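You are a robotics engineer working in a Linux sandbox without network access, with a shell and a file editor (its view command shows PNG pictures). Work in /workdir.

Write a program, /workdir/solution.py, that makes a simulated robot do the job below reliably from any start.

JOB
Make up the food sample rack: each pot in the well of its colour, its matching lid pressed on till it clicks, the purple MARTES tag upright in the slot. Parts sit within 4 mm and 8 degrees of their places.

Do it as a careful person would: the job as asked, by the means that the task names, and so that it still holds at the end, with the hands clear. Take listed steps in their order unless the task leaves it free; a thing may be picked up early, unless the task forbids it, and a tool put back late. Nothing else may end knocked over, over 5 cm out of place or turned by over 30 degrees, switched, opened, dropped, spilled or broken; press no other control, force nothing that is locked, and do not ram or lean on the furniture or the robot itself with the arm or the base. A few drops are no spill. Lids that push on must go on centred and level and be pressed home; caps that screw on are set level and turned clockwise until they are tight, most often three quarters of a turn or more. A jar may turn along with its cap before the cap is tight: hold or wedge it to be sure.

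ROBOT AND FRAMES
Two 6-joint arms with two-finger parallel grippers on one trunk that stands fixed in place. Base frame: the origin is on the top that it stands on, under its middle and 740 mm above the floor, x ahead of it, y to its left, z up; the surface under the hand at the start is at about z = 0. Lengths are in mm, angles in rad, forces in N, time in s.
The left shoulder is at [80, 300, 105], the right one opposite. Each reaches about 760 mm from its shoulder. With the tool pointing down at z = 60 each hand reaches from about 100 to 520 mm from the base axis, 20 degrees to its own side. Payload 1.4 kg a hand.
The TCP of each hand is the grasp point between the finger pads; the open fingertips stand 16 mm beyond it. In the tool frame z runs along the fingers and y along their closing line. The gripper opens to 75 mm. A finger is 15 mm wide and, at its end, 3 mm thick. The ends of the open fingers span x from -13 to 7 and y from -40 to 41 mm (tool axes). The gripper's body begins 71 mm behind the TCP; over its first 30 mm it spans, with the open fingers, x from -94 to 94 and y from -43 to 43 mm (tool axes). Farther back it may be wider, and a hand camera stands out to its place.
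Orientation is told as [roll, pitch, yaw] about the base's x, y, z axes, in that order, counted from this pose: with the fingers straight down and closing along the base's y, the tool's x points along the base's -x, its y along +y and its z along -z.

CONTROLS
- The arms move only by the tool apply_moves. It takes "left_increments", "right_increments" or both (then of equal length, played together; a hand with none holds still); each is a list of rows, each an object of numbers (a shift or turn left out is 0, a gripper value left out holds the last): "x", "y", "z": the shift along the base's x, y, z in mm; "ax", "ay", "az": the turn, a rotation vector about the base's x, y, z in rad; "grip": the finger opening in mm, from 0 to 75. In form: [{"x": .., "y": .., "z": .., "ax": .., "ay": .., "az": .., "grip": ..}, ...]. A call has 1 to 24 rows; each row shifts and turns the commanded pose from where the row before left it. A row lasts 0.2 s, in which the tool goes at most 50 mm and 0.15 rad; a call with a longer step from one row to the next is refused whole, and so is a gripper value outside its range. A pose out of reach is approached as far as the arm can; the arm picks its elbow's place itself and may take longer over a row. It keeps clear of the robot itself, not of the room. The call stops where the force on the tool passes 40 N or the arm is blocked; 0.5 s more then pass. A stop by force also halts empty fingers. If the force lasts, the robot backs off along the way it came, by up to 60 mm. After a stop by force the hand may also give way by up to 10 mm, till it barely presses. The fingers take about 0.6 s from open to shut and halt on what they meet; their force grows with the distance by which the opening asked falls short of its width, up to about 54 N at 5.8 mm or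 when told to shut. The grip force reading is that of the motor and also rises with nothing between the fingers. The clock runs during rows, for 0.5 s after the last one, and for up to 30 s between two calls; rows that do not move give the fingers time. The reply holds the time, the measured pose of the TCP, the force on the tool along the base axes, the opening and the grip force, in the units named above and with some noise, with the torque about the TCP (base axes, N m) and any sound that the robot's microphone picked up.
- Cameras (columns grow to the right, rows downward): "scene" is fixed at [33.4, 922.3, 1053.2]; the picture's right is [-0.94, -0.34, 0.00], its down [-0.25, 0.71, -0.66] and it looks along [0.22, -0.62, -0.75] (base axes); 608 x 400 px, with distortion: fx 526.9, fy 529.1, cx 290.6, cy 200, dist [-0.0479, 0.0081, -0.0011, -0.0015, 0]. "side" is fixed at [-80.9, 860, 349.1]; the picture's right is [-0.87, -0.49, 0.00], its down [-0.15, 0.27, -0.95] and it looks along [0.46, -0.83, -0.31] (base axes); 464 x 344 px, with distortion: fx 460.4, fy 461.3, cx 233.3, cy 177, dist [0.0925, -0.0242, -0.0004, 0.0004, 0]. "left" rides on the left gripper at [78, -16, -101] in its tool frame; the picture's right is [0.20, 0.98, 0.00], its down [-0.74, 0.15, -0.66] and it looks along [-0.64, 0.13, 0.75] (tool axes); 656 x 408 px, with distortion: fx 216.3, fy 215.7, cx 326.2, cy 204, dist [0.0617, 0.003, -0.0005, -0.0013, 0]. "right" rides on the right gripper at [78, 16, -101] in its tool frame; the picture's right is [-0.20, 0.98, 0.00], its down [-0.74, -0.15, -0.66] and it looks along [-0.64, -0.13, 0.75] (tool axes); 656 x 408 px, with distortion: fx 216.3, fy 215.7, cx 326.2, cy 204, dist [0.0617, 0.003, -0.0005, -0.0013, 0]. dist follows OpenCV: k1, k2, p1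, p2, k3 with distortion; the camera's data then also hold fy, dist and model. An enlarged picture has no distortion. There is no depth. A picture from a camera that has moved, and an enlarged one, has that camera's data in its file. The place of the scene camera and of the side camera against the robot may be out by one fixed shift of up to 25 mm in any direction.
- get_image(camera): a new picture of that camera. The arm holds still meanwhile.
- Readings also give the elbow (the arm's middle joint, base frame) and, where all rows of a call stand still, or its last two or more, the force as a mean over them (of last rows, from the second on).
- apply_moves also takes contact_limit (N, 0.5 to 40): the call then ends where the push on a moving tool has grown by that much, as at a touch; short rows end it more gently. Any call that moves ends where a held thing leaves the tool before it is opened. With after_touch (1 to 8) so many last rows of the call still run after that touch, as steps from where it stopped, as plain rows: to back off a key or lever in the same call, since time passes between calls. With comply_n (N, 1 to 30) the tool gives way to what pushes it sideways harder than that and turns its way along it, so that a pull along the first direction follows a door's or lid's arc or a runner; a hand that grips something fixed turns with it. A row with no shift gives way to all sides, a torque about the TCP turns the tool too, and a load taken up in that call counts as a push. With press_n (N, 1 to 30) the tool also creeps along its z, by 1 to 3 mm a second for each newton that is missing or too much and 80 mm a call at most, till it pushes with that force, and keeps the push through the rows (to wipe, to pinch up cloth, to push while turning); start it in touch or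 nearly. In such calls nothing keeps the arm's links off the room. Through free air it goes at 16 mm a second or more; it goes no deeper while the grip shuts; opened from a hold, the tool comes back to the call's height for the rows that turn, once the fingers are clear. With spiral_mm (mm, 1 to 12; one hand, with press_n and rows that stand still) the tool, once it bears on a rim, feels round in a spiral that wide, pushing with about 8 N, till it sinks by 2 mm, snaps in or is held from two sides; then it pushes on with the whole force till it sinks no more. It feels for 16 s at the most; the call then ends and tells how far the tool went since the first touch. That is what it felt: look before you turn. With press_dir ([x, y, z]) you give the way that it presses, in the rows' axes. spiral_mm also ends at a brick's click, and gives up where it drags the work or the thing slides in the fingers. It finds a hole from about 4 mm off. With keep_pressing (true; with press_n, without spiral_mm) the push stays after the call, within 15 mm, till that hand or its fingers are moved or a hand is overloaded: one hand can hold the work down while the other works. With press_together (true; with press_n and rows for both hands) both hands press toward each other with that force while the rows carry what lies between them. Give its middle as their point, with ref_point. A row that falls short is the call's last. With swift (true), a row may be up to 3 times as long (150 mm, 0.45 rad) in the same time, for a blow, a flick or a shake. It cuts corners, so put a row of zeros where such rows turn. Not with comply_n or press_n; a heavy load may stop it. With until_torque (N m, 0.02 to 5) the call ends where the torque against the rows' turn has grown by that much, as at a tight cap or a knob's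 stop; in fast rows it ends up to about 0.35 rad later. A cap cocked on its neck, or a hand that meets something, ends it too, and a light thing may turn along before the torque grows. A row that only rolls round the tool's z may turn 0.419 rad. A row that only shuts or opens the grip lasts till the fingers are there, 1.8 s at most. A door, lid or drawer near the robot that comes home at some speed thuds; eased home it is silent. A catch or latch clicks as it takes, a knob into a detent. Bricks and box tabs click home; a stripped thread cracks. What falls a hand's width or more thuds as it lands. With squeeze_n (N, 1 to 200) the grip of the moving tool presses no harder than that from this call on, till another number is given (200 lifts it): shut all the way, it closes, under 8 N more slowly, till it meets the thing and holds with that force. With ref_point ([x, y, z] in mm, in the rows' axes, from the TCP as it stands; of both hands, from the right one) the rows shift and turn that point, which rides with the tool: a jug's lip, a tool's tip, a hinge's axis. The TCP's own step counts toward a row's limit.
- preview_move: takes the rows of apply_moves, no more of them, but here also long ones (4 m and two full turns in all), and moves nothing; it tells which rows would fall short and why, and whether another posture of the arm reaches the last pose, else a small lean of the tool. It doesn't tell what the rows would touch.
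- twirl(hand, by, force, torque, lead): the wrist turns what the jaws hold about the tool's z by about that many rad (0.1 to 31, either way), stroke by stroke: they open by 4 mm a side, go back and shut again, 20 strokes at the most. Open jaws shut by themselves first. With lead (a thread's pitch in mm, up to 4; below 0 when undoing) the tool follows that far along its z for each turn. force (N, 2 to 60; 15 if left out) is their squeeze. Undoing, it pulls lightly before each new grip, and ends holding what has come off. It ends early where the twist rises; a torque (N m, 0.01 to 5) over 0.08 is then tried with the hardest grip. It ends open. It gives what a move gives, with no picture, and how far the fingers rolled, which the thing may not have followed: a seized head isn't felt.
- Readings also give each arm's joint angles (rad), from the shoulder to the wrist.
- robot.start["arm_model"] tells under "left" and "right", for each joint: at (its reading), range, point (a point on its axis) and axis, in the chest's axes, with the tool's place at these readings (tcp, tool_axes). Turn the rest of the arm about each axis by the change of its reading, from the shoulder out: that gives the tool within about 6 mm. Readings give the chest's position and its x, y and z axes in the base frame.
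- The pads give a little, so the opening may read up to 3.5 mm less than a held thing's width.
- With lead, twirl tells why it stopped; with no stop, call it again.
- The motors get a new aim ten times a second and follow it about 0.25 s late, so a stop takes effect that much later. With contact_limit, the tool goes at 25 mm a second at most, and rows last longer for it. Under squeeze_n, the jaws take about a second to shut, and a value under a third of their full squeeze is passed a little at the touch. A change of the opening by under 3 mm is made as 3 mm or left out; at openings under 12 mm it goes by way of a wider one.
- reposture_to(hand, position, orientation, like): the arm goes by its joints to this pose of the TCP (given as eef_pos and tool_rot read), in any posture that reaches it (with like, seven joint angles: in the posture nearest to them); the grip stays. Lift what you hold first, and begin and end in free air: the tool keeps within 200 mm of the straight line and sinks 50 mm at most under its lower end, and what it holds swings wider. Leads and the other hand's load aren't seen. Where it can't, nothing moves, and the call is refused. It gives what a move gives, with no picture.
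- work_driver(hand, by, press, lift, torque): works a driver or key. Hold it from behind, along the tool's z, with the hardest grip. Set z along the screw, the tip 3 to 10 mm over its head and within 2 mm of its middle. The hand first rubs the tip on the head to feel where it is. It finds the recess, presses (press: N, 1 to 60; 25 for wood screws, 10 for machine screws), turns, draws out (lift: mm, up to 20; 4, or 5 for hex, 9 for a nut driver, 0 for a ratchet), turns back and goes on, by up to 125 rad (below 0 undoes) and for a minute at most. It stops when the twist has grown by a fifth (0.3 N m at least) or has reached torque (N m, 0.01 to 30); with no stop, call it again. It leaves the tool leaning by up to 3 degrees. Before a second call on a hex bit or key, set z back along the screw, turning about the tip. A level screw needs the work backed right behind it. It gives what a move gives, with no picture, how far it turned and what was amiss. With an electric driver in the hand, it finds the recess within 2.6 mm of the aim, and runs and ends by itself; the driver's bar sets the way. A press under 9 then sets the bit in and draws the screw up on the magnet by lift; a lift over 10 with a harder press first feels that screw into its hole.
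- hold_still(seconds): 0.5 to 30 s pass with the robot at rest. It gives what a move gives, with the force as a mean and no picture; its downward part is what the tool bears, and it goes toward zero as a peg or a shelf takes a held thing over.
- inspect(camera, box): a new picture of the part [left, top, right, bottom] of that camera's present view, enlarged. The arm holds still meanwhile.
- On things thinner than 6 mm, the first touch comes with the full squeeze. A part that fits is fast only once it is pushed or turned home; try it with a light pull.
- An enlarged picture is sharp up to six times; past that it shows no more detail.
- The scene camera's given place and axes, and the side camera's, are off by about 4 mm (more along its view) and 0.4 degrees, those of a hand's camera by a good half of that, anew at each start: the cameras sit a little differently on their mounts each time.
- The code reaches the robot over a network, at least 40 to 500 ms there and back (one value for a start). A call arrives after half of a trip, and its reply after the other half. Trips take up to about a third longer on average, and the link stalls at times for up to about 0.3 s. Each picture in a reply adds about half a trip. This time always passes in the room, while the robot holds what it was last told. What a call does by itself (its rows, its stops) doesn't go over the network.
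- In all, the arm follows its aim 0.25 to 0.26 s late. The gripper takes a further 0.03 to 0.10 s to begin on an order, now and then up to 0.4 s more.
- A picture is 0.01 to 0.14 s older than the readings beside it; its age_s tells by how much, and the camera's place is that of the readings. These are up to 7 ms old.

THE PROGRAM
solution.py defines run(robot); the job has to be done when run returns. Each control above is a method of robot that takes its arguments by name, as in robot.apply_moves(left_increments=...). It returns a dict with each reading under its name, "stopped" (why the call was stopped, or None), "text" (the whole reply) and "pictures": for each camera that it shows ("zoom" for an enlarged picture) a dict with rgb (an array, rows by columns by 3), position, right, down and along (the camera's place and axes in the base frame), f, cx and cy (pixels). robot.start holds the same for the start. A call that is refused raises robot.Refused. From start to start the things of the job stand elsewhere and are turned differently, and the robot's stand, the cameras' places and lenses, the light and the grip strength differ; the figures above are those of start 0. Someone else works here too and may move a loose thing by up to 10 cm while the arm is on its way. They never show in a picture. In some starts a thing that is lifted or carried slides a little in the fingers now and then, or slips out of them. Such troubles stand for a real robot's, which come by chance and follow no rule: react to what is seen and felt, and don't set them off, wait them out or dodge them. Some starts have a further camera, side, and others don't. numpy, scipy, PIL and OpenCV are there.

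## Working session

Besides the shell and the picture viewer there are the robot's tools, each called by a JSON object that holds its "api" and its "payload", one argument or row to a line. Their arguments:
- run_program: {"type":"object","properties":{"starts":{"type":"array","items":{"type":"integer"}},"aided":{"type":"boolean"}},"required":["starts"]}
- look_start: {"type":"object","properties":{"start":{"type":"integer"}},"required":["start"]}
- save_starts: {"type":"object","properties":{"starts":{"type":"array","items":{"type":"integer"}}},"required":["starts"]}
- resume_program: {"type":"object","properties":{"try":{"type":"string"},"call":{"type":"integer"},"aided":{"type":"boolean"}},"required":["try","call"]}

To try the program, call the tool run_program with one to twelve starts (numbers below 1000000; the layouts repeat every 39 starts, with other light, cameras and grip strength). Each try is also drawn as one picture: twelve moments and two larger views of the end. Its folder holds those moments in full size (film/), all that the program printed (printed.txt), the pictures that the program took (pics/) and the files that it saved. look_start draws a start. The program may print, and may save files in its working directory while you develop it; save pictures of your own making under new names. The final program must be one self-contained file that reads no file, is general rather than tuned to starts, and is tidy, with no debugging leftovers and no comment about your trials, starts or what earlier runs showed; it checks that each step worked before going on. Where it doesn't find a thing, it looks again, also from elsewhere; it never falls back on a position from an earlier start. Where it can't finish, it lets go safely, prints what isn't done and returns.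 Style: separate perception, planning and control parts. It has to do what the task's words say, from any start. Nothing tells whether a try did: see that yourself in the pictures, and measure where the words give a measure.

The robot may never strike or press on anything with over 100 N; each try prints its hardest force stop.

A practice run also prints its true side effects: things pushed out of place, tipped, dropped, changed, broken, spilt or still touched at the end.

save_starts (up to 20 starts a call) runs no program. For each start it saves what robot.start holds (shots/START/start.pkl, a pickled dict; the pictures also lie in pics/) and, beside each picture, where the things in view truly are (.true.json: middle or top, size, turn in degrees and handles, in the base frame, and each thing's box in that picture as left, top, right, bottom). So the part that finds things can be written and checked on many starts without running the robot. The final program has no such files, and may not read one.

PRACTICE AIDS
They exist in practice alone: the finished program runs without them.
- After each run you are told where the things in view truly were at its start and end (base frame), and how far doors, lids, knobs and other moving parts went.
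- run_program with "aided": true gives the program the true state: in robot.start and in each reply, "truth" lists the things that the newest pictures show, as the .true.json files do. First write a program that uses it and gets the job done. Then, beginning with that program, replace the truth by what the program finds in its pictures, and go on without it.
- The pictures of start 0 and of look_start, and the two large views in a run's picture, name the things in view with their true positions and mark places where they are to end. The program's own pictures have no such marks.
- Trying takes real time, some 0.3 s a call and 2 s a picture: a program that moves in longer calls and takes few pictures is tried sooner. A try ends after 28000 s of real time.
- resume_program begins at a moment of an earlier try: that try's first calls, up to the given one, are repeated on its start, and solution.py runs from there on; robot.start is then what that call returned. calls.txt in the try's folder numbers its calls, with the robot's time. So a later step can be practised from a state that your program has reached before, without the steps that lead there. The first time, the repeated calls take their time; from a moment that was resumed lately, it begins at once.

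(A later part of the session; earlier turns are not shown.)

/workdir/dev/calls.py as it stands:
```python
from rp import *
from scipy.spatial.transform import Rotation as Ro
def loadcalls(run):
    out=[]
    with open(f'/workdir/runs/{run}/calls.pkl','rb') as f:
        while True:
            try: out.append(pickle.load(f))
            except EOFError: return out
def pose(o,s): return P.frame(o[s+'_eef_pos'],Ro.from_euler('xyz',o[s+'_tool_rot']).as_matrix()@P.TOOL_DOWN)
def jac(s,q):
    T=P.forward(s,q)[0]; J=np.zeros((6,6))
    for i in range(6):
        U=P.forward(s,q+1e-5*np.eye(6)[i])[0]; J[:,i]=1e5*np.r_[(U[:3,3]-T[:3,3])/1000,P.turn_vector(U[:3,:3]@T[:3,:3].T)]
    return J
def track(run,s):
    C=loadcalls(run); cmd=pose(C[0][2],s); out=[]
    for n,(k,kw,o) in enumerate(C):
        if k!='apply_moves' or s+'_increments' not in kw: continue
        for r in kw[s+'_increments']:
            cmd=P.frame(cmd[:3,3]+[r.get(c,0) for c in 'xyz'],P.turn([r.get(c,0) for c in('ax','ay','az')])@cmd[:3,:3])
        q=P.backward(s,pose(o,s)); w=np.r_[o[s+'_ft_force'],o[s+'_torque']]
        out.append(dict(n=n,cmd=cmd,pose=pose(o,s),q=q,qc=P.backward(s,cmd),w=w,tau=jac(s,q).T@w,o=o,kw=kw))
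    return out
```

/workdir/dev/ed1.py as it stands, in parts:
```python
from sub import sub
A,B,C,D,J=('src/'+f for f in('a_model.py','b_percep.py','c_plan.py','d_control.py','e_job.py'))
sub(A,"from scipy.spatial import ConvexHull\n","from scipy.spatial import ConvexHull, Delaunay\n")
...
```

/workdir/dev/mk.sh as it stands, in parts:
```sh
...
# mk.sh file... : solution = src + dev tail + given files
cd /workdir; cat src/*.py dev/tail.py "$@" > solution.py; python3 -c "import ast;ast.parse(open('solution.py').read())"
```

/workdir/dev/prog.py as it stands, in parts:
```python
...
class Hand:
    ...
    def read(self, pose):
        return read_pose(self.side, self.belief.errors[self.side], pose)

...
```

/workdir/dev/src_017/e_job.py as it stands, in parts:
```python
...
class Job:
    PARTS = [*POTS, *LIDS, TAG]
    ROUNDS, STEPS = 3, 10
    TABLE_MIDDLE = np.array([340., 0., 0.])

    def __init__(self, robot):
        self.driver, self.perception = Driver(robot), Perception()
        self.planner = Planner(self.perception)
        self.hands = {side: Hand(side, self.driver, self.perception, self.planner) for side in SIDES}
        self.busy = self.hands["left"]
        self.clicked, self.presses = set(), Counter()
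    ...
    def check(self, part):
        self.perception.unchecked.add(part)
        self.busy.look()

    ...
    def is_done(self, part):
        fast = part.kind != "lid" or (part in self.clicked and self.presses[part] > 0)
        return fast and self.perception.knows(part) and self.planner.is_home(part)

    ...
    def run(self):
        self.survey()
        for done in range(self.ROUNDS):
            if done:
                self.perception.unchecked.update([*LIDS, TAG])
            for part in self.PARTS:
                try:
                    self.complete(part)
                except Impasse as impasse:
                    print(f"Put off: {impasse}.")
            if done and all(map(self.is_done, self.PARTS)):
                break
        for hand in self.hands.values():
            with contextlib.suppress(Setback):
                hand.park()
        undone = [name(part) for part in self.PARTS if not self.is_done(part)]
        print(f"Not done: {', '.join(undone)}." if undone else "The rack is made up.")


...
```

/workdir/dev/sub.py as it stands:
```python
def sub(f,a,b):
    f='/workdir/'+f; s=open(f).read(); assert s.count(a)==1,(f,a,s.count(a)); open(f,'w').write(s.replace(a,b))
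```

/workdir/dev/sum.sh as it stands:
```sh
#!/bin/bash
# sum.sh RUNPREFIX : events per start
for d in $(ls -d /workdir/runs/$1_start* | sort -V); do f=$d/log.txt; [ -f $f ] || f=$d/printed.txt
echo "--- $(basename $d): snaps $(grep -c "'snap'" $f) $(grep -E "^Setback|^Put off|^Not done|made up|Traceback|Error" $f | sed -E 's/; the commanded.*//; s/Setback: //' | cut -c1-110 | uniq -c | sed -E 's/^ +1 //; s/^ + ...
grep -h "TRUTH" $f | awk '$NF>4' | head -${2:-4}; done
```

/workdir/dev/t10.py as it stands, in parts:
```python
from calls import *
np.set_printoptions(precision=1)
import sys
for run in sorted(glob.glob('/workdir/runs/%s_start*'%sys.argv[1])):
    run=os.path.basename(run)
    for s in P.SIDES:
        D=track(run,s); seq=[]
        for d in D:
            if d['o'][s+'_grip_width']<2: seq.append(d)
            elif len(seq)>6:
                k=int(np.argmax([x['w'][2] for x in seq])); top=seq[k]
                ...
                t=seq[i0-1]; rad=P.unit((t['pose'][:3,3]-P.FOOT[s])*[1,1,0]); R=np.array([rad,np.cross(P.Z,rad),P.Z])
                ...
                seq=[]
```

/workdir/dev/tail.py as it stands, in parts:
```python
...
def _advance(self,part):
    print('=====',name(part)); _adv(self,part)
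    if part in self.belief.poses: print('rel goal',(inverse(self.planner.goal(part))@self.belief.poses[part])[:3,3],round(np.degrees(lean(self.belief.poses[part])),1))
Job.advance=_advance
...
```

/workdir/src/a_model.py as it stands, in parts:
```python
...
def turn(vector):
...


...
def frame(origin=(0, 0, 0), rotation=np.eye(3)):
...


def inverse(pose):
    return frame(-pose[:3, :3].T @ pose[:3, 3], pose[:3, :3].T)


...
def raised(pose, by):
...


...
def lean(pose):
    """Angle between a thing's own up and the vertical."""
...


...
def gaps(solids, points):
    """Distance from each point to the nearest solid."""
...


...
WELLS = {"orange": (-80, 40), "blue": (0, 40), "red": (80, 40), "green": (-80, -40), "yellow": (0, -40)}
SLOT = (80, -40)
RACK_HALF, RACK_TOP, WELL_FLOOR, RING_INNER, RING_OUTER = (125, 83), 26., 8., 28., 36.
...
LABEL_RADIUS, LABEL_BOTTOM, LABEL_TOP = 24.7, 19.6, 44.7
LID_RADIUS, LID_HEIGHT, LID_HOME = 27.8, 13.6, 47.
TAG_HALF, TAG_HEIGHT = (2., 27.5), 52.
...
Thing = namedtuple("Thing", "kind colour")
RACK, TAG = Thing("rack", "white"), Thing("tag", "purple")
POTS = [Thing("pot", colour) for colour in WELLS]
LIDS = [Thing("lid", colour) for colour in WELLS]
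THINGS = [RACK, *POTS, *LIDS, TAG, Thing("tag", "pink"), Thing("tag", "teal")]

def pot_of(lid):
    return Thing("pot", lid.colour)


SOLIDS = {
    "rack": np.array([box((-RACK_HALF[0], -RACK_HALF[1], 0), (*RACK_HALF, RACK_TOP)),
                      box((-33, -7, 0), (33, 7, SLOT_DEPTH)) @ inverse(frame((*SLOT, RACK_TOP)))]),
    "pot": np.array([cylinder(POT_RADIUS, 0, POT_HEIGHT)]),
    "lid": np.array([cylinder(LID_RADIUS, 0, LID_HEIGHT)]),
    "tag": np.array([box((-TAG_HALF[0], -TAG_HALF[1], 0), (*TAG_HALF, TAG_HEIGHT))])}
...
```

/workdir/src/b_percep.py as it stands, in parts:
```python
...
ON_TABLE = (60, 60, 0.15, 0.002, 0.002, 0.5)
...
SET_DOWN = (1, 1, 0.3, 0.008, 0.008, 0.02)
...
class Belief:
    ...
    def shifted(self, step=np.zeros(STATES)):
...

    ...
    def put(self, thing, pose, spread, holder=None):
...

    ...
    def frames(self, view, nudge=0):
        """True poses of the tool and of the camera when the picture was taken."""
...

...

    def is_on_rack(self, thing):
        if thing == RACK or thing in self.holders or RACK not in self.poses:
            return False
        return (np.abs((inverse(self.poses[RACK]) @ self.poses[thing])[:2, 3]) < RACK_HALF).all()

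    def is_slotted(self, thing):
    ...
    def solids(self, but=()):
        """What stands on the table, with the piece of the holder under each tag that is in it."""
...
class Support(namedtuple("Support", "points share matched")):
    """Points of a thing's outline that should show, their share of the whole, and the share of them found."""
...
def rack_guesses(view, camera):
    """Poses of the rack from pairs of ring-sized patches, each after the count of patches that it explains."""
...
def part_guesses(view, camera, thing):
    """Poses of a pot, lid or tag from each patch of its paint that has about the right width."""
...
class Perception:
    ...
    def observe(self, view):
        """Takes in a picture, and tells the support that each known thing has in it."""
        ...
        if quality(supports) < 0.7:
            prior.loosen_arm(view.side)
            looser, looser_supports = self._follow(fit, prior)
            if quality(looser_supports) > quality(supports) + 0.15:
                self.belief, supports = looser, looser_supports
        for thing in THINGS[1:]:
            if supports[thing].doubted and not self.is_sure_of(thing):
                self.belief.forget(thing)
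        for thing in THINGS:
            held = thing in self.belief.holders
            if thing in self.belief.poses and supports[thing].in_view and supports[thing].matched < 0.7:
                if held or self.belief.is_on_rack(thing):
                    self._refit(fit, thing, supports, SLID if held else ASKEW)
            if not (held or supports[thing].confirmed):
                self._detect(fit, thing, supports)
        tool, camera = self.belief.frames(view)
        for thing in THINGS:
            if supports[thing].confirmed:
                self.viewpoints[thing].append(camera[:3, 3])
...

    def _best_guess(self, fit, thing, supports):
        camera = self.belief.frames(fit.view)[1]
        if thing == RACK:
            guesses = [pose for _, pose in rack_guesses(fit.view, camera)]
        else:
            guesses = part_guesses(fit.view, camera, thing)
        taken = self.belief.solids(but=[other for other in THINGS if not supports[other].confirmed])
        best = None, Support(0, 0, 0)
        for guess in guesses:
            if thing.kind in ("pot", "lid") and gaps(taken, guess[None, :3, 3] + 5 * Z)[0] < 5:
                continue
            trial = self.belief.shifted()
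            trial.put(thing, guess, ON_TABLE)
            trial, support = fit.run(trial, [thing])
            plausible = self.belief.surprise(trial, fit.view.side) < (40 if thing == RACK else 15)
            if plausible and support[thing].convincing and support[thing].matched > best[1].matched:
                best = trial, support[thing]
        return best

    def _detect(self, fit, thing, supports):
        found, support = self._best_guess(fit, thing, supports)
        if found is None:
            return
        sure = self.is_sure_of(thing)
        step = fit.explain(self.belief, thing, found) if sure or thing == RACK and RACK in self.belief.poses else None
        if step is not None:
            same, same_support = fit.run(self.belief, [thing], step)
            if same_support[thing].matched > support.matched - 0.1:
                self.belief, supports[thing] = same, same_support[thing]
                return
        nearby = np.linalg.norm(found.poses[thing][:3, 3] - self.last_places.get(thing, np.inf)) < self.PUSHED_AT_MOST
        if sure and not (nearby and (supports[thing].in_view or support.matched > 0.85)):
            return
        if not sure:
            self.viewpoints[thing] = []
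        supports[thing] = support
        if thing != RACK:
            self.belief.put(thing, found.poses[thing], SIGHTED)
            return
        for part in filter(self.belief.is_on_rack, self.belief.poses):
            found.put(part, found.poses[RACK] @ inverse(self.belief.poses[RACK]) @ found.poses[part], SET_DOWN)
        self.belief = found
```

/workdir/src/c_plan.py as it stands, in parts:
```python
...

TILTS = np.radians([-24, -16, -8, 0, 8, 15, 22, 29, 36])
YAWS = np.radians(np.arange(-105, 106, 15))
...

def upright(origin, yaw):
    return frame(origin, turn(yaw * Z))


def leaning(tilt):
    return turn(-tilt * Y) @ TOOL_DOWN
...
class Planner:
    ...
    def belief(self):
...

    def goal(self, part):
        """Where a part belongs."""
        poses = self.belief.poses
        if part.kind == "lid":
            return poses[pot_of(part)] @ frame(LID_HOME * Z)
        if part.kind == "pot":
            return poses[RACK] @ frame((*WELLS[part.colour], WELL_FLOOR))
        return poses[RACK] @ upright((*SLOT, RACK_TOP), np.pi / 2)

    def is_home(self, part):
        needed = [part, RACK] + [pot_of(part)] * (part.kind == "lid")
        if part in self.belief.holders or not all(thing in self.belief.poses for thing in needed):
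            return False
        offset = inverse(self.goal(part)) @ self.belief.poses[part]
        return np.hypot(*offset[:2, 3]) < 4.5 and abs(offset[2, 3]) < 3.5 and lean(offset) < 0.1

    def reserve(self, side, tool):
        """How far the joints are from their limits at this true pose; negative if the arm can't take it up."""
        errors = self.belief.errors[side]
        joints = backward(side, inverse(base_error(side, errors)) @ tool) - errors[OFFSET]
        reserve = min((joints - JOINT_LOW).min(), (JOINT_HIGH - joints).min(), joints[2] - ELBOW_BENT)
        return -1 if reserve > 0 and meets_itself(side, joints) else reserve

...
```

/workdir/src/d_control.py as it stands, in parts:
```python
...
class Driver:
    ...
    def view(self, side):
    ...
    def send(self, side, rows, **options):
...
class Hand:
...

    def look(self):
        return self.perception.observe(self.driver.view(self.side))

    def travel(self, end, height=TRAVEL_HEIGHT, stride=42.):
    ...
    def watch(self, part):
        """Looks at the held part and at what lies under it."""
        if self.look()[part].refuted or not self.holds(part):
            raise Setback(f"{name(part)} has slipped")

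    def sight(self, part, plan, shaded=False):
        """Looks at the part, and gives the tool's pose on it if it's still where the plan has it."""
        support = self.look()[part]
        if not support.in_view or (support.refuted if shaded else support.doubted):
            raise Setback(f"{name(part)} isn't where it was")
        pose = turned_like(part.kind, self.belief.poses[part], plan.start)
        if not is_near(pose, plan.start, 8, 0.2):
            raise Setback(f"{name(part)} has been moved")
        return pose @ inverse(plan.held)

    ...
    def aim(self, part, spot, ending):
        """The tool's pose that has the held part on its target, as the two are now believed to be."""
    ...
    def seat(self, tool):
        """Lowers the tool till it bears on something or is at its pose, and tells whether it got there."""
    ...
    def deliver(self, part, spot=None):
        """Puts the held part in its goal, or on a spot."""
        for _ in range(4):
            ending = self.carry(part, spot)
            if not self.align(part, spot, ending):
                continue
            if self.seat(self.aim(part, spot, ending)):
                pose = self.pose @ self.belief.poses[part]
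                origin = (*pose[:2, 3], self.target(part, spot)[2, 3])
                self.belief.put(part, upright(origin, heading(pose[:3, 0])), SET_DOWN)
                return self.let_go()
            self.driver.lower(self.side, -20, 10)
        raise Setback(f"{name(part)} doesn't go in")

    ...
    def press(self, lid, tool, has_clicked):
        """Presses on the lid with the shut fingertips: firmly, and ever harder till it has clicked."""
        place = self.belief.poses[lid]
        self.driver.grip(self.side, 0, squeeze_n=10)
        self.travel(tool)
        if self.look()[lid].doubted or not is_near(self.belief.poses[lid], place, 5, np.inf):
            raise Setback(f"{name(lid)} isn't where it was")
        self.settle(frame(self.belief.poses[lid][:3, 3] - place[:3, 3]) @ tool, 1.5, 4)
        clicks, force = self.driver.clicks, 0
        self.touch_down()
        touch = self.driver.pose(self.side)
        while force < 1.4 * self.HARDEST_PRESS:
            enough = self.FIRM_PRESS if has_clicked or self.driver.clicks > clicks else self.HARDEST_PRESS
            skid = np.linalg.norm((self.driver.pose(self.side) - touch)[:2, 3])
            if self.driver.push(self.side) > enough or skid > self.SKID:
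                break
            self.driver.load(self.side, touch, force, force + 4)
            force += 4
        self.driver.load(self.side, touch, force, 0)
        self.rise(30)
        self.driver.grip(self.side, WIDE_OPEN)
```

```bash
cd /workdir/dev; python3 - <<'E'
from sub import sub
# covered pots, home guesses
sub('src/b_percep.py','''    def is_on_rack(self, thing):
        if thing == RACK or thing in self.holders or RACK not in self.poses:
            return False
        return (np.abs((inverse(self.poses[RACK]) @ self.poses[thing])[:2, 3]) < RACK_HALF).all()
''','''    def goal(self, part):
        """Where a part belongs; None while that isn't known."""
        base = self.poses.get(pot_of(part) if part.kind == "lid" else RACK)
        return base @ PLACES[part] if base is not None and part in PLACES else None

    def is_home(self, part):
        if part in self.holders or part not in self.poses or self.goal(part) is None:
            return False
        offset = inverse(self.goal(part)) @ self.poses[part]
        return np.hypot(*offset[:2, 3]) < 4.5 and abs(offset[2, 3]) < 3.5 and lean(offset) < 0.1

    def is_on_rack(self, thing):
        if thing == RACK or thing in self.holders or not {thing, RACK} <= self.poses.keys():
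            return False
        return (np.abs((inverse(self.poses[RACK]) @ self.poses[thing])[:2, 3]) < RACK_HALF).all()

    def is_covered(self, thing):
        """Whether this is a pot in its well that its lid hides for the most part."""
        lid = Thing("lid", thing.colour)
        return thing.kind == "pot" and self.is_home(thing) and (lid in self.holders or self.is_on_rack(lid))
''')
sub('src/b_percep.py','''        for thing in THINGS:
            held = thing in self.belief.holders
            if thing in''','''        for thing in itertools.filterfalse(self.belief.is_covered, THINGS):
            held = thing in self.belief.holders
            if thing in''')
sub('src/a_model.py','''def pot_of(lid):
    return Thing("pot", lid.colour)
''','''def pot_of(lid):
    return Thing("pot", lid.colour)


# Where the parts belong: a lid in the frame of its pot, the others in that of the rack.
PLACES = {**{pot: frame((*WELLS[pot.colour], WELL_FLOOR)) for pot in POTS},
          **{lid: frame(LID_HOME * Z) for lid in LIDS},
          TAG: upright((*SLOT, RACK_TOP), np.pi / 2)}
''')
sub('src/a_model.py','''SOLIDS = {
    "rack"''','''SOLIDS = {
    "rack"''')
sub('src/c_plan.py','''def upright(origin, yaw):
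    return frame(origin, turn(yaw * Z))


''','')
sub('src/a_model.py','''def inverse(pose):''','''def upright(origin, yaw):
    return frame(origin, turn(yaw * Z))


def inverse(pose):''')
s=open('../src/c_plan.py').read(); a=s.index('    def goal(self, part):'); b=s.index('    def reserve(self')
open('../src/c_plan.py','w').write((s[:a]+s[b:]).replace('self.goal(part)','self.belief.goal(part)'))
for f in ('d_control','e_job'):
    s=open(f'../src/{f}.py').read(); open(f'../src/{f}.py','w').write(s.replace('self.planner.goal(','self.belief.goal(').replace('self.planner.is_home(','self.belief.is_home('))
sub('dev/tail.py','self.planner.goal(part)','self.belief.goal(part)')
sub('src/e_job.py','    PARTS = [*POTS, *LIDS, TAG]\n','')
s=open('../src/e_job.py').read(); open('../src/e_job.py','w').write(s.replace('self.PARTS','PLACES'))
sub('src/c_plan.py','[-24, -16, -8, 0, 8, 15, 22, 29, 36]','[-24, -16, -8, 0, 8, 15, 22, 29, 36, 43]')
E
grep -n "_best_guess" -A22 ../src/b_percep.py | sed -n '1,22p' >/dev/null; echo ok
```

```text
ok
```

```bash
cd /workdir/dev; python3 - <<'E'
from sub import sub
sub('src/b_percep.py','''    def _best_guess(self, fit, thing, supports):
        camera = self.belief.frames(fit.view)[1]
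        if thing == RACK:
            guesses = [pose for _, pose in rack_guesses(fit.view, camera)]
        else:
            guesses = part_guesses(fit.view, camera, thing)
        taken = self.belief.solids(but=[other for other in THINGS if not supports[other].confirmed])
        best = None, Support(0, 0, 0)
        for guess in guesses:
            if thing.kind in ("pot", "lid") and gaps(taken, guess[None, :3, 3] + 5 * Z)[0] < 5:
                continue
            trial = self.belief.shifted()
            trial.put(thing, guess, ON_TABLE)
''','''    def _guesses(self, view, thing, supports):
        """Poses that a thing may have, each with its spread."""
        camera = self.belief.frames(view)[1]
        if thing == RACK:
            yield from ((pose, ON_TABLE) for _, pose in rack_guesses(view, camera))
            return
        taken = self.belief.solids(but=[other for other in THINGS if not supports[other].confirmed])
        for pose in part_guesses(view, camera, thing):
            if thing.kind == "tag" or gaps(taken, pose[None, :3, 3] + 5 * Z)[0] > 5:
                yield pose, ON_TABLE
        goal = self.belief.goal(thing)
        if thing not in self.belief.poses and goal is not None and self._was_near(thing, goal):
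            yield goal, SET_DOWN

    def _was_near(self, thing, pose):
        return np.linalg.norm(pose[:3, 3] - self.last_places.get(thing, np.inf)) < self.PUSHED_AT_MOST

    def _best_guess(self, fit, thing, supports):
        best = None, Support(0, 0, 0)
        for guess, spread in self._guesses(fit.view, thing, supports):
            trial = self.belief.shifted()
            trial.put(thing, guess, spread)
''')
sub('src/b_percep.py','''        nearby = np.linalg.norm(found.poses[thing][:3, 3] - self.last_places.get(thing, np.inf)) < self.PUSHED_AT_MOST
        if sure and not (nearby and (supports[thing].in_view or support.matched > 0.85)):''','''        if sure and not (self._was_near(thing, found.poses[thing])
                         and (supports[thing].in_view or support.matched > 0.85)):''')
sub('src/d_control.py','''    def look(self):
        return self.perception.observe(self.driver.view(self.side))
''','''    def look(self, part):
        """The support that a part has in a picture; in a second one if the arm may not have been at rest."""
        support = self.perception.observe(self.driver.view(self.side))[part]
        if support.doubted:
            self.driver.send(self.side, [{}])
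            support = self.perception.observe(self.driver.view(self.side))[part]
        return support
''')
sub('src/d_control.py','self.look()[part].refuted','self.look(part).refuted')
sub('src/d_control.py','support = self.look()[part]\n','support = self.look(part)\n')
sub('src/d_control.py','self.look()[lid].doubted','self.look(lid).doubted')
sub('src/e_job.py','self.busy.look()','self.busy.look(part)')
sub('src/d_control.py','''            if self.seat(self.aim(part, spot, ending)):''','''            loose = LID_LOOSE if part.kind == "lid" and spot is None else 0
            if self.seat(raised(self.aim(part, spot, ending), loose)):''')
sub('src/a_model.py','LID_RADIUS, LID_HEIGHT, LID_HOME = 27.8, 13.6, 47.','LID_RADIUS, LID_HEIGHT, LID_HOME, LID_LOOSE = 27.8, 13.6, 47., 2.')
E
./mk.sh; python3 t2.py 'range(0,3)'
```

```text
0 3s l8/-0/0 l8/-0/0 l8/0/-0 l15/0/0 l8/31/15 r8/-0/-0 r15/-0/-0 l22/-0/0 r8/0/-0 r8/0/-0 r29/-23/60
1 3s l8/0/0 l8/-0/-0 l15/15/-0 l8/-0/-0 l29/-0/-15 r29/-15/-0 r22/-0/0 r15/0/15 l15/-0/-0 - l29/35/49
2 3s l8/-0/0 l8/-0/0 l15/31/-0 l8/-0/0 l8/0/-0 r36/0/-0 l8/-0/0 l15/0/-0 r29/0/0 r15/-0/0 r15/-17/-52
```

{"api": "run_program", "payload": {
  "starts": [111,112,113,114,115,116,117,118,119,120,141,148],
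  "aided": true
}}

```text
start 111: the program ran to its end; ended at 641 s after 355 calls; force stops 0; side effects: none; picture: runs/021_start111/film.png
truly, at the start (base frame, mm): sample rack middle [224.0, -93.0, 22.0], turned 173.0 degrees; lentil sample middle [296.0, 247.0, 29.0], turned 138.0 degrees; fish sample middle [572.0, 50.0, 29.0], turned -130.0 degrees; meat sample middle [405.0, -121.0, 29.0], turned 10.0 degrees; spinach sample middle [347.0, 127.0, 29.0], turned 81.0 degrees; custard sample middle [392.0, 49.0, 29.0], turned -176.0 degrees; tuesday tag middle [540.0, -241.0, 32.0], turned -93.0 degrees; sample lid middle [342.0, -257.0, 7.0], turned -4.0 degrees; sample lid middle [147.0, -380.0, 7.0], turned -147.0 degrees; sample lid middle [477.0, -339.0, 7.0], turned -54.0 degrees; sample lid middle [449.0, -460.0, 7.0], turned 46.0 degrees; sample lid middle [239.0, -383.0, 7.0], turned -116.0 degrees; thursday tag middle [544.0, -156.0, 32.0], turned -93.0 degrees; tag holder middle [544.0, -156.0, 12.0], turned -93.0 degrees; monday tag middle [549.0, -71.0, 32.0], turned -93.0 degrees; leaflet middle [700.0, -270.0, 133.0], turned -93.0 degrees
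truly, at the end (base frame, mm): sample rack middle [223.0, -93.0, 22.0], turned 173.0 degrees; lentil sample middle [297.0, -142.0, 37.0], turned 88.0 degrees; fish sample middle [218.0, -134.0, 37.0], turned -174.0 degrees; meat sample middle [139.0, -124.0, 37.0], turned 67.0 degrees; spinach sample middle [307.0, -63.0, 37.0], turned 103.0 degrees; custard sample middle [228.0, -54.0, 37.0], turned 171.0 degrees; tuesday tag middle [148.0, -45.0, 52.0], turned -7.0 degrees; sample lid middle [297.0, -142.0, 62.0], turned 22.0 degrees; sample lid middle [218.0, -134.0, 62.0], turned -81.0 degrees; sample lid middle [139.0, -124.0, 62.0], turned 36.0 degrees; sample lid middle [307.0, -63.0, 62.0], turned 114.0 degrees; sample lid middle [228.0, -54.0, 62.0], turned -46.0 degrees

start 112: the program ran to its end; ended at 571 s after 381 calls; force stops 0; side effects: none; picture: runs/021_start112/film.png
truly, at the start (base frame, mm): sample rack middle [303.0, 104.0, 22.0], turned -88.0 degrees; lentil sample middle [254.0, 351.0, 29.0], turned -95.0 degrees; fish sample middle [287.0, 433.0, 29.0], turned 102.0 degrees; meat sample middle [144.0, 488.0, 29.0], turned 167.0 degrees; spinach sample middle [399.0, 378.0, 29.0], turned 80.0 degrees; custard sample middle [358.0, 292.0, 29.0], turned 160.0 degrees; tuesday tag middle [434.0, -15.0, 32.0], turned -90.0 degrees; sample lid middle [112.0, 138.0, 7.0], turned 24.0 degrees; sample lid middle [248.0, -127.0, 7.0], turned -141.0 degrees; sample lid middle [340.0, -263.0, 7.0], turned 94.0 degrees; sample lid middle [506.0, -275.0, 7.0], turned -169.0 degrees; sample lid middle [339.0, -137.0, 7.0], turned -21.0 degrees; monday tag middle [433.0, 155.0, 32.0], turned -90.0 degrees; thursday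 tag middle [434.0, 70.0, 32.0], turned -90.0 degrees; tag holder middle [434.0, 70.0, 12.0], turned -90.0 degrees; leaflet middle [610.0, 108.0, 133.0], turned -94.0 degrees
truly, at the end (base frame, mm): sample rack middle [303.0, 104.0, 22.0], turned -88.0 degrees; lentil sample middle [340.0, 185.0, 37.0], turned -136.0 degrees; fish sample middle [342.0, 105.0, 37.0], turned 33.0 degrees; meat sample middle [345.0, 26.0, 37.0], turned 50.0 degrees; spinach sample middle [261.0, 183.0, 37.0], turned 34.0 degrees; custard sample middle [262.0, 102.0, 37.0], turned 85.0 degrees; tuesday tag middle [265.0, 23.0, 52.0], turned -88.0 degrees; sample lid middle [340.0, 185.0, 62.0], turned 64.0 degrees; sample lid middle [342.0, 105.0, 62.0], turned -109.0 degrees; sample lid middle [345.0, 26.0, 62.0], turned 136.0 degrees; sample lid middle [261.0, 183.0, 62.0], turned -118.0 degrees; sample lid middle [262.0, 102.0, 62.0], turned -3.0 degrees; monday tag middle [433.0, 156.0, 32.0], turned -90.0 degrees

start 113: the program ran to its end; ended at 583 s after 380 calls; force stops 0; side effects: none; picture: runs/021_start113/film.png
truly, at the start (base frame, mm): sample rack middle [242.0, 0.0, 22.0], turned 89.0 degrees; lentil sample middle [425.0, 296.0, 29.0], turned 11.0 degrees; fish sample middle [331.0, 201.0, 29.0], turned -90.0 degrees; meat sample middle [408.0, 176.0, 29.0], turned 90.0 degrees; spinach sample middle [221.0, 290.0, 29.0], turned 162.0 degrees; custard sample middle [514.0, 182.0, 29.0], turned -168.0 degrees; tuesday tag middle [491.0, -178.0, 32.0], turned -104.0 degrees; sample lid middle [205.0, -208.0, 7.0], turned -85.0 degrees; sample lid middle [381.0, -7.0, 7.0], turned 86.0 degrees; sample lid middle [306.0, -283.0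, 7.0], turned 148.0 degrees; sample lid middle [481.0, -385.0, 7.0], turned 8.0 degrees; sample lid middle [405.0, -130.0, 7.0], turned 173.0 degrees; thursday tag middle [512.0, -95.0, 32.0], turned -104.0 degrees; tag holder middle [512.0, -95.0, 12.0], turned -104.0 degrees; monday tag middle [533.0, -13.0, 32.0], turned -104.0 degrees; steel pan middle [730.0, 480.0, 33.0], turned -87.0 degrees
truly, at the end (base frame, mm): sample rack middle [242.0, 0.0, 22.0], turned 89.0 degrees; lentil sample middle [201.0, -78.0, 37.0], turned -59.0 degrees; fish sample middle [201.0, 1.0, 37.0], turned -136.0 degrees; meat sample middle [203.0, 81.0, 37.0], turned 49.0 degrees; spinach sample middle [280.0, -79.0, 37.0], turned 89.0 degrees; custard sample middle [282.0, -1.0, 37.0], turned 153.0 degrees; tuesday tag middle [283.0, 80.0, 52.0], turned -91.0 degrees; sample lid middle [201.0, -78.0, 62.0], turned -45.0 degrees; sample lid middle [201.0, 1.0, 63.0], turned 64.0 degrees; sample lid middle [203.0, 81.0, 62.0], turned -146.0 degrees; sample lid middle [280.0, -79.0, 62.0], turned 51.0 degrees; sample lid middle [282.0, -1.0, 62.0], turned -160.0 degrees

start 114: the program ran to its end; ended at 520 s after 369 calls; force stops 0; side effects: none; picture: runs/021_start114/film.png
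truly, at the start (base frame, mm): sample rack middle [269.0, 2.0, 22.0], turned -12.0 degrees; lentil sample middle [532.0, 384.0, 29.0], turned -34.0 degrees; fish sample middle [270.0, 188.0, 29.0], turned 87.0 degrees; meat sample middle [370.0, 240.0, 29.0], turned -108.0 degrees; spinach sample middle [222.0, 295.0, 29.0], turned 22.0 degrees; custard sample middle [376.0, 371.0, 29.0], turned -137.0 degrees; tuesday tag middle [483.0, -22.0, 32.0], turned -102.0 degrees; sample lid middle [250.0, -162.0, 7.0], turned -129.0 degrees; sample lid middle [445.0, -210.0, 7.0], turned 107.0 degrees; sample lid middle [284.0, -330.0, 7.0], turned -42.0 degrees; sample lid middle [556.0, -166.0, 7.0], turned 168.0 degrees; sample lid middle [433.0, -301.0, 7.0], turned 70.0 degrees; monday tag middle [517.0, 144.0, 32.0], turned -102.0 degrees; thursday tag middle [500.0, 61.0, 32.0], turned -102.0 degrees; tag holder middle [500.0, 61.0, 12.0], turned -102.0 degrees; leaflet middle [717.0, 74.0, 133.0], turned -91.0 degrees
truly, at the end (base frame, mm): sample rack middle [269.0, 2.0, 22.0], turned -12.0 degrees; lentil sample middle [199.0, 58.0, 37.0], turned -105.0 degrees; fish sample middle [277.0, 41.0, 37.0], turned 65.0 degrees; meat sample middle [355.0, 25.0, 37.0], turned -140.0 degrees; spinach sample middle [183.0, -19.0, 37.0], turned -13.0 degrees; custard sample middle [261.0, -37.0, 37.0], turned 151.0 degrees; tuesday tag middle [339.0, -54.0, 52.0], turned -12.0 degrees; sample lid middle [199.0, 58.0, 62.0], turned -81.0 degrees; sample lid middle [278.0, 41.0, 63.0], turned 137.0 degrees; sample lid middle [355.0, 25.0, 62.0], turned -2.0 degrees; sample lid middle [183.0, -19.0, 62.0], turned -126.0 degrees; sample lid middle [261.0, -37.0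, 62.0], turned 114.0 degrees

start 115: the program ran to its end; ended at 541 s after 358 calls; force stops 0; side effects: none; picture: runs/021_start115/film.png
truly, at the start (base frame, mm): sample rack middle [307.0, -34.0, 22.0], turned -169.0 degrees; lentil sample middle [85.0, 111.0, 29.0], turned -129.0 degrees; fish sample middle [210.0, 132.0, 29.0], turned -103.0 degrees; meat sample middle [442.0, 232.0, 29.0], turned -172.0 degrees; spinach sample middle [231.0, 301.0, 29.0], turned 75.0 degrees; custard sample middle [439.0, 324.0, 29.0], turned 14.0 degrees; tuesday tag middle [484.0, -97.0, 32.0], turned -94.0 degrees; sample lid middle [250.0, -213.0, 7.0], turned -20.0 degrees; sample lid middle [184.0, -386.0, 7.0], turned -75.0 degrees; sample lid middle [310.0, -417.0, 7.0], turned 71.0 degrees; sample lid middle [575.0, -402.0, 7.0], turned 145.0 degrees; sample lid middle [399.0, -304.0, 7.0], turned -151.0 degrees; monday tag middle [495.0, 73.0, 32.0], turned -94.0 degrees; thursday tag middle [489.0, -12.0, 32.0], turned -94.0 degrees; tag holder middle [489.0, -12.0, 12.0], turned -94.0 degrees; leaflet middle [653.0, -70.0, 133.0], turned -92.0 degrees
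truly, at the end (base frame, mm): sample rack middle [307.0, -34.0, 22.0], turned -169.0 degrees; lentil sample middle [392.0, -58.0, 37.0], turned 165.0 degrees; fish sample middle [315.0, -73.0, 37.0], turned -125.0 degrees; meat sample middle [237.0, -87.0, 37.0], turned 131.0 degrees; spinach sample middle [379.0, 21.0, 37.0], turned 2.0 degrees; custard sample middle [300.0, 6.0, 37.0], turned -27.0 degrees; tuesday tag middle [221.0, -10.0, 52.0], turned 11.0 degrees; sample lid middle [392.0, -58.0, 62.0], turned -9.0 degrees; sample lid middle [315.0, -73.0, 62.0], turned 41.0 degrees; sample lid middle [237.0, -88.0, 63.0], turned 152.0 degrees; sample lid middle [379.0, 21.0, 62.0], turned -157.0 degrees; sample lid middle [300.0, 6.0, 62.0], turned -96.0 degrees

start 116: the program ran to its end; ended at 572 s after 365 calls; force stops 0; side effects: none; picture: runs/021_start116/film.png
truly, at the start (base frame, mm): sample rack middle [326.0, 204.0, 22.0], turned 1.0 degrees; lentil sample middle [342.0, 419.0, 29.0], turned -54.0 degrees; fish sample middle [410.0, 598.0, 29.0], turned 93.0 degrees; meat sample middle [476.0, 476.0, 29.0], turned 175.0 degrees; spinach sample middle [234.0, 396.0, 29.0], turned 180.0 degrees; custard sample middle [189.0, 596.0, 29.0], turned -41.0 degrees; tuesday tag middle [508.0, 106.0, 32.0], turned -94.0 degrees; sample lid middle [233.0, -131.0, 7.0], turned -179.0 degrees; sample lid middle [308.0, 31.0, 7.0], turned -140.0 degrees; sample lid middle [81.0, 118.0, 7.0], turned -95.0 degrees; sample lid middle [448.0, -8.0, 7.0], turned -68.0 degrees; sample lid middle [498.0, -122.0, 7.0], turned -112.0 degrees; monday tag middle [521.0, 276.0, 32.0], turned -94.0 degrees; thursday tag middle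 [515.0, 191.0, 32.0], turned -94.0 degrees; tag holder middle [515.0, 191.0, 12.0], turned -94.0 degrees; leaflet middle [690.0, 235.0, 133.0], turned -82.0 degrees
truly, at the end (base frame, mm): sample rack middle [326.0, 204.0, 22.0], turned 1.0 degrees; lentil sample middle [245.0, 243.0, 37.0], turned -93.0 degrees; fish sample middle [324.0, 244.0, 37.0], turned 41.0 degrees; meat sample middle [405.0, 245.0, 37.0], turned 143.0 degrees; spinach sample middle [246.0, 163.0, 37.0], turned 116.0 degrees; custard sample middle [327.0, 164.0, 37.0], turned -133.0 degrees; tuesday tag middle [407.0, 165.0, 52.0], turned -179.0 degrees; sample lid middle [245.0, 243.0, 62.0], turned -129.0 degrees; sample lid middle [324.0, 244.0, 62.0], turned -105.0 degrees; sample lid middle [405.0, 245.0, 62.0], turned -52.0 degrees; sample lid middle [246.0, 163.0, 62.0], turned -37.0 degrees; sample lid middle [327.0, 164.0, 62.0], turned -89.0 degrees; monday tag middle [521.0, 276.0, 32.0], turned -95.0 degrees

start 117: the program ran to its end; ended at 653 s after 405 calls; force stops 0; side effects: none; picture: runs/021_start117/film.png
truly, at the start (base frame, mm): sample rack middle [294.0, 60.0, 22.0], turned 16.0 degrees; lentil sample middle [220.0, 469.0, 29.0], turned -5.0 degrees; fish sample middle [301.0, 245.0, 29.0], turned -63.0 degrees; meat sample middle [405.0, 291.0, 29.0], turned 163.0 degrees; spinach sample middle [495.0, 335.0, 29.0], turned -18.0 degrees; custard sample middle [181.0, 258.0, 29.0], turned 94.0 degrees; tuesday tag middle [519.0, -50.0, 32.0], turned -84.0 degrees; sample lid middle [303.0, -136.0, 7.0], turned 17.0 degrees; sample lid middle [447.0, -151.0, 7.0], turned 150.0 degrees; sample lid middle [358.0, -226.0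, 7.0], turned 96.0 degrees; sample lid middle [517.0, -276.0, 7.0], turned -42.0 degrees; sample lid middle [188.0, -195.0, 7.0], turned 145.0 degrees; monday tag middle [502.0, 119.0, 32.0], turned -84.0 degrees; thursday tag middle [511.0, 35.0, 32.0], turned -84.0 degrees; tag holder middle [511.0, 35.0, 12.0], turned -84.0 degrees; pot box middle [730.0, -480.0, 65.0], turned -98.0 degrees
truly, at the end (base frame, mm): sample rack middle [294.0, 60.0, 22.0], turned 16.0 degrees; lentil sample middle [206.0, 76.0, 37.0], turned -107.0 degrees; fish sample middle [283.0, 98.0, 37.0], turned -107.0 degrees; meat sample middle [360.0, 122.0, 37.0], turned 136.0 degrees; spinach sample middle [228.0, -1.0, 37.0], turned -83.0 degrees; custard sample middle [305.0, 22.0, 37.0], turned 49.0 degrees; tuesday tag middle [382.0, 44.0, 52.0], turned 16.0 degrees; sample lid middle [206.0, 76.0, 62.0], turned 36.0 degrees; sample lid middle [283.0, 98.0, 62.0], turned -175.0 degrees; sample lid middle [360.0, 122.0, 62.0], turned 136.0 degrees; sample lid middle [228.0, -1.0, 62.0], turned 14.0 degrees; sample lid middle [305.0, 22.0, 62.0], turned -171.0 degrees

start 118: the program ran to its end; ended at 540 s after 355 calls; force stops 0; side effects: none; picture: runs/021_start118/film.png
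truly, at the start (base frame, mm): sample rack middle [356.0, 51.0, 22.0], turned -94.0 degrees; lentil sample middle [432.0, 389.0, 29.0], turned 178.0 degrees; fish sample middle [283.0, 381.0, 29.0], turned 171.0 degrees; meat sample middle [234.0, 251.0, 29.0], turned -14.0 degrees; spinach sample middle [195.0, 26.0, 29.0], turned -161.0 degrees; custard sample middle [596.0, 316.0, 29.0], turned 14.0 degrees; tuesday tag middle [492.0, 25.0, 32.0], turned -88.0 degrees; sample lid middle [201.0, -164.0, 7.0], turned 145.0 degrees; sample lid middle [297.0, -198.0, 7.0], turned 112.0 degrees; sample lid middle [392.0, -187.0, 7.0], turned -54.0 degrees; sample lid middle [528.0, -253.0, 7.0], turned 123.0 degrees; sample lid middle [261.0, -303.0, 7.0], turned 24.0 degrees; monday tag middle [486.0, 195.0, 32.0], turned -88.0 degrees; thursday tag middle [489.0, 110.0, 32.0], turned -88.0 degrees; tag holder middle [489.0, 110.0, 12.0], turned -88.0 degrees; leaflet middle [667.0, 40.0, 133.0], turned -98.0 degrees
truly, at the end (base frame, mm): sample rack middle [356.0, 51.0, 22.0], turned -94.0 degrees; lentil sample middle [401.0, 127.0, 37.0], turned 139.0 degrees; fish sample middle [396.0, 49.0, 37.0], turned 116.0 degrees; meat sample middle [389.0, -31.0, 37.0], turned -58.0 degrees; spinach sample middle [321.0, 134.0, 37.0], turned -131.0 degrees; custard sample middle [317.0, 54.0, 37.0], turned -45.0 degrees; tuesday tag middle [310.0, -25.0, 52.0], turned -94.0 degrees; sample lid middle [401.0, 128.0, 63.0], turned -170.0 degrees; sample lid middle [396.0, 49.0, 62.0], turned 136.0 degrees; sample lid middle [389.0, -31.0, 62.0], turned -18.0 degrees; sample lid middle [321.0, 134.0, 62.0], turned 176.0 degrees; sample lid middle [317.0, 54.0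, 62.0], turned 65.0 degrees

start 119: the program ran to its end; ended at 591 s after 377 calls; force stops 0; side effects: none; picture: runs/021_start119/film.png
truly, at the start (base frame, mm): sample rack middle [348.0, 95.0, 22.0], turned -90.0 degrees; lentil sample middle [348.0, 321.0, 29.0], turned 105.0 degrees; fish sample middle [346.0, 461.0, 29.0], turned -141.0 degrees; meat sample middle [223.0, 334.0, 29.0], turned 157.0 degrees; spinach sample middle [470.0, 342.0, 29.0], turned 121.0 degrees; custard sample middle [485.0, 232.0, 29.0], turned -176.0 degrees; tuesday tag middle [502.0, -141.0, 32.0], turned -87.0 degrees; sample lid middle [192.0, 117.0, 7.0], turned -176.0 degrees; sample lid middle [335.0, -313.0, 7.0], turned 21.0 degrees; sample lid middle [564.0, -244.0, 7.0], turned 14.0 degrees; sample lid middle [397.0, -212.0, 7.0], turned 110.0 degrees; sample lid middle [193.0, -102.0, 7.0], turned 26.0 degrees; thursday tag middle [498.0, -56.0, 32.0], turned -87.0 degrees; tag holder middle [498.0, -56.0, 12.0], turned -87.0 degrees; monday tag middle [494.0, 29.0, 32.0], turned -87.0 degrees; leaflet middle [701.0, 149.0, 133.0], turned -94.0 degrees
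truly, at the end (base frame, mm): sample rack middle [349.0, 95.0, 22.0], turned -90.0 degrees; lentil sample middle [389.0, 175.0, 37.0], turned 79.0 degrees; fish sample middle [389.0, 96.0, 37.0], turned 158.0 degrees; meat sample middle [388.0, 15.0, 37.0], turned 88.0 degrees; spinach sample middle [308.0, 175.0, 37.0], turned 93.0 degrees; custard sample middle [308.0, 96.0, 37.0], turned 152.0 degrees; tuesday tag middle [308.0, 14.0, 52.0], turned -91.0 degrees; sample lid middle [389.0, 175.0, 62.0], turned -142.0 degrees; sample lid middle [389.0, 96.0, 62.0], turned 75.0 degrees; sample lid middle [388.0, 15.0, 62.0], turned 52.0 degrees; sample lid middle [308.0, 175.0, 62.0], turned 159.0 degrees; sample lid middle [308.0, 96.0, 62.0], turned 58.0 degrees

start 120: the program ran to its end; ended at 676 s after 359 calls; force stops 0; side effects: none; picture: runs/021_start120/film.png
truly, at the start (base frame, mm): sample rack middle [355.0, 50.0, 22.0], turned -91.0 degrees; lentil sample middle [285.0, 339.0, 29.0], turned -173.0 degrees; fish sample middle [197.0, 101.0, 29.0], turned -107.0 degrees; meat sample middle [202.0, 226.0, 29.0], turned 7.0 degrees; spinach sample middle [469.0, 418.0, 29.0], turned -49.0 degrees; custard sample middle [428.0, 322.0, 29.0], turned 56.0 degrees; tuesday tag middle [493.0, -38.0, 32.0], turned -89.0 degrees; sample lid middle [204.0, -104.0, 7.0], turned 173.0 degrees; sample lid middle [258.0, -255.0, 7.0], turned -16.0 degrees; sample lid middle [352.0, -397.0, 7.0], turned -179.0 degrees; sample lid middle [482.0, -136.0, 7.0], turned -160.0 degrees; sample lid middle [333.0, -151.0, 7.0], turned 9.0 degrees; monday tag middle [490.0, 132.0, 32.0], turned -89.0 degrees; thursday tag middle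 [492.0, 47.0, 32.0], turned -89.0 degrees; tag holder middle [492.0, 47.0, 12.0], turned -89.0 degrees; leaflet middle [720.0, 115.0, 133.0], turned -90.0 degrees
truly, at the end (base frame, mm): sample rack middle [355.0, 50.0, 22.0], turned -91.0 degrees; lentil sample middle [395.0, 129.0, 37.0], turned 151.0 degrees; fish sample middle [395.0, 49.0, 37.0], turned -89.0 degrees; meat sample middle [393.0, -30.0, 37.0], turned -41.0 degrees; spinach sample middle [316.0, 129.0, 37.0], turned -98.0 degrees; custard sample middle [314.0, 50.0, 37.0], turned 9.0 degrees; tuesday tag middle [313.0, -30.0, 52.0], turned -91.0 degrees; sample lid middle [395.0, 129.0, 62.0], turned -144.0 degrees; sample lid middle [395.0, 49.0, 62.0], turned 17.0 degrees; sample lid middle [393.0, -30.0, 63.0], turned -123.0 degrees; sample lid middle [316.0, 129.0, 62.0], turned -138.0 degrees; sample lid middle [314.0, 50.0, 63.0], turned 34.0 degrees

start 141: the program ran to its end; ended at 531 s after 367 calls; force stops 0; side effects: none; picture: runs/021_start141/film.png
truly, at the start (base frame, mm): sample rack middle [175.0, -80.0, 22.0], turned 103.0 degrees; lentil sample middle [401.0, 176.0, 29.0], turned 84.0 degrees; fish sample middle [590.0, 57.0, 29.0], turned 63.0 degrees; meat sample middle [426.0, 291.0, 29.0], turned 130.0 degrees; spinach sample middle [227.0, 237.0, 29.0], turned 111.0 degrees; custard sample middle [503.0, 33.0, 29.0], turned -119.0 degrees; tuesday tag middle [492.0, -292.0, 32.0], turned -92.0 degrees; sample lid middle [367.0, -99.0, 7.0], turned 38.0 degrees; sample lid middle [233.0, -370.0, 7.0], turned -133.0 degrees; sample lid middle [401.0, -250.0, 7.0], turned -150.0 degrees; sample lid middle [427.0, -436.0, 7.0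], turned -98.0 degrees; sample lid middle [349.0, -347.0, 7.0], turned -72.0 degrees; thursday tag middle [494.0, -207.0, 32.0], turned -92.0 degrees; tag holder middle [494.0, -207.0, 12.0], turned -92.0 degrees; monday tag middle [496.0, -122.0, 32.0], turned -92.0 degrees; leaflet middle [681.0, -223.0, 133.0], turned -92.0 degrees
truly, at the end (base frame, mm): sample rack middle [175.0, -80.0, 22.0], turned 103.0 degrees; lentil sample middle [153.0, -166.0, 37.0], turned 26.0 degrees; fish sample middle [136.0, -88.0, 37.0], turned 10.0 degrees; meat sample middle [118.0, -10.0, 37.0], turned 55.0 degrees; spinach sample middle [232.0, -148.0, 37.0], turned 78.0 degrees; custard sample middle [214.0, -70.0, 37.0], turned -150.0 degrees; tuesday tag middle [196.0, 7.0, 52.0], turned -78.0 degrees; sample lid middle [153.0, -166.0, 62.0], turned 44.0 degrees; sample lid middle [136.0, -88.0, 62.0], turned -43.0 degrees; sample lid middle [118.0, -10.0, 62.0], turned -80.0 degrees; sample lid middle [232.0, -148.0, 63.0], turned -38.0 degrees; sample lid middle [214.0, -70.0, 62.0], turned -8.0 degrees

start 148: the program ran to its end; ended at 619 s after 382 calls; force stops 0; side effects: none; picture: runs/021_start148/film.png
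truly, at the start (base frame, mm): sample rack middle [301.0, -172.0, 22.0], turned 42.0 degrees; lentil sample middle [80.0, 95.0, 29.0], turned 39.0 degrees; fish sample middle [264.0, 71.0, 29.0], turned 174.0 degrees; meat sample middle [453.0, 125.0, 29.0], turned 166.0 degrees; spinach sample middle [365.0, 152.0, 29.0], turned -66.0 degrees; custard sample middle [546.0, 148.0, 29.0], turned 146.0 degrees; tuesday tag middle [501.0, -214.0, 32.0], turned -106.0 degrees; sample lid middle [100.0, -446.0, 7.0], turned -4.0 degrees; sample lid middle [499.0, -561.0, 7.0], turned -7.0 degrees; sample lid middle [534.0, -326.0, 7.0], turned -42.0 degrees; sample lid middle [618.0, -454.0, 7.0], turned -124.0 degrees; sample lid middle [386.0, -386.0, 7.0], turned 8.0 degrees; thursday tag middle [525.0, -133.0, 32.0], turned -106.0 degrees; tag holder middle [525.0, -133.0, 12.0], turned -106.0 degrees; monday tag middle [549.0, -51.0, 32.0], turned -106.0 degrees; steel pan middle [730.0, 380.0, 33.0], turned -87.0 degrees
truly, at the end (base frame, mm): sample rack middle [301.0, -172.0, 22.0], turned 42.0 degrees; lentil sample middle [216.0, -195.0, 37.0], turned -29.0 degrees; fish sample middle [274.0, -142.0, 37.0], turned 149.0 degrees; meat sample middle [335.0, -87.0, 37.0], turned 136.0 degrees; spinach sample middle [269.0, -255.0, 37.0], turned -123.0 degrees; custard sample middle [328.0, -200.0, 37.0], turned 102.0 degrees; tuesday tag middle [388.0, -148.0, 52.0], turned -138.0 degrees; sample lid middle [216.0, -195.0, 63.0], turned 125.0 degrees; sample lid middle [274.0, -142.0, 62.0], turned 57.0 degrees; sample lid middle [335.0, -87.0, 62.0], turned -3.0 degrees; sample lid middle [269.0, -255.0, 62.0], turned -52.0 degrees; sample lid middle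 [328.0, -200.0, 62.0], turned 56.0 degrees
```

```bash
cd /workdir; dev/sum.sh 021; grep -c " v[0-9]" runs/021_*/log.txt | tr '\n' ' '; cd dev; python3 t10.py 021 | awk '{print $NF, $0}' | grep -v "^\[1[26]\]\|^\[2[04]\]" | cut -c1-150 | head -20
```

```text
--- 021_start111: snaps 5 the green pot has been moved.|The rack is made up.|
--- 021_start112: snaps 5 The rack is made up.|
--- 021_start113: snaps 5 The rack is made up.|
--- 021_start114: snaps 5 the green pot has been moved.|The rack is made up.|
--- 021_start115: snaps 5 The rack is made up.|
--- 021_start116: snaps 5 The rack is made up.|
--- 021_start117: snaps 5 the blue pot has been moved.|the red pot has slipped.|The rack is made up.|
--- 021_start118: snaps 5 The rack is made up.|
--- 021_start119: snaps 5 The rack is made up.|
    TRUTH sample lid [389.0, 97.0, 67.0] yaw 76.0 tilt 8
--- 021_start120: snaps 5 The rack is made up.|
--- 021_start141: snaps 5 the yellow pot isn't where it was.|The rack is made up.|
--- 021_start148: snaps 5 The rack is made up.|
    TRUTH sample lid [271.0, -254.0, 69.0] yaw -111.0 tilt 8
    TRUTH sample lid [270.0, -254.0, 78.0] yaw -111.0 tilt 8
    TRUTH sample lid [268.0, -253.0, 91.0] yaw -111.0 tilt 9
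runs/021_start111/log.txt:101 runs/021_start112/log.txt:101 runs/021_start113/log.txt:99 runs/021_start114/log.txt:100 runs/021_start115/log.txt:100 runs/021_start116/log.txt:99 runs/021_start117/log.txt:111 runs/021_start118/log.txt:98 runs/021_start119/log.txt:97 runs/021_start120/log.txt:97 runs/021_start141/log.txt:105 runs/021_start148/log.txt:99 [] start113 l r333 tilt  9 F0 [ 2.6 -0.3  4.3] cmd 20 F [-0.2 -0.5 19.6] move [-0.7 -0.  -2. ] snap []
[-4] start114 r r403 tilt 14 F0 [ 1.4 -0.   4.2] cmd 20 F [-0.1 -0.3 18.5] move [-0.9  0.1 -2.2] snap [-4]
[] start115 r r284 tilt 11 F0 [1.9 0.9 6.3] cmd 20 F [ 1.  -0.4 22.1] move [-1.3  1.6 -1.8] snap []
[] start118 l r387 tilt  8 F0 [ 2.5 -0.3  5.2] cmd 20 F [-2.5 -0.9 18.9] move [-0.8 -0.9 -2.6] snap []
[-4] start120 r r434 tilt 18 F0 [ 3.9 -0.   4.3] cmd 20 F [ 0.6  0.5 18.4] move [-2.3  1.8 -3.7] snap [-4]
[-4] start120 r r441 tilt 19 F0 [1.9 0.1 3.4] cmd 24 F [ 0.4  0.6 21.1] move [-3.9  1.3 -5.7] snap [-4]
[] start141 r r229 tilt  5 F0 [ 2.1 -0.5  7.7] cmd 12 F [ 1.3  0.1 18.9] move [ 0.1 -0.3 -0.6] snap []
[] start148 r r188 tilt  5 F0 [3.  0.  9.3] cmd 12 F [-0.6  0.5 18.3] move [ 0.1 -0.6 -0.4] snap []
```

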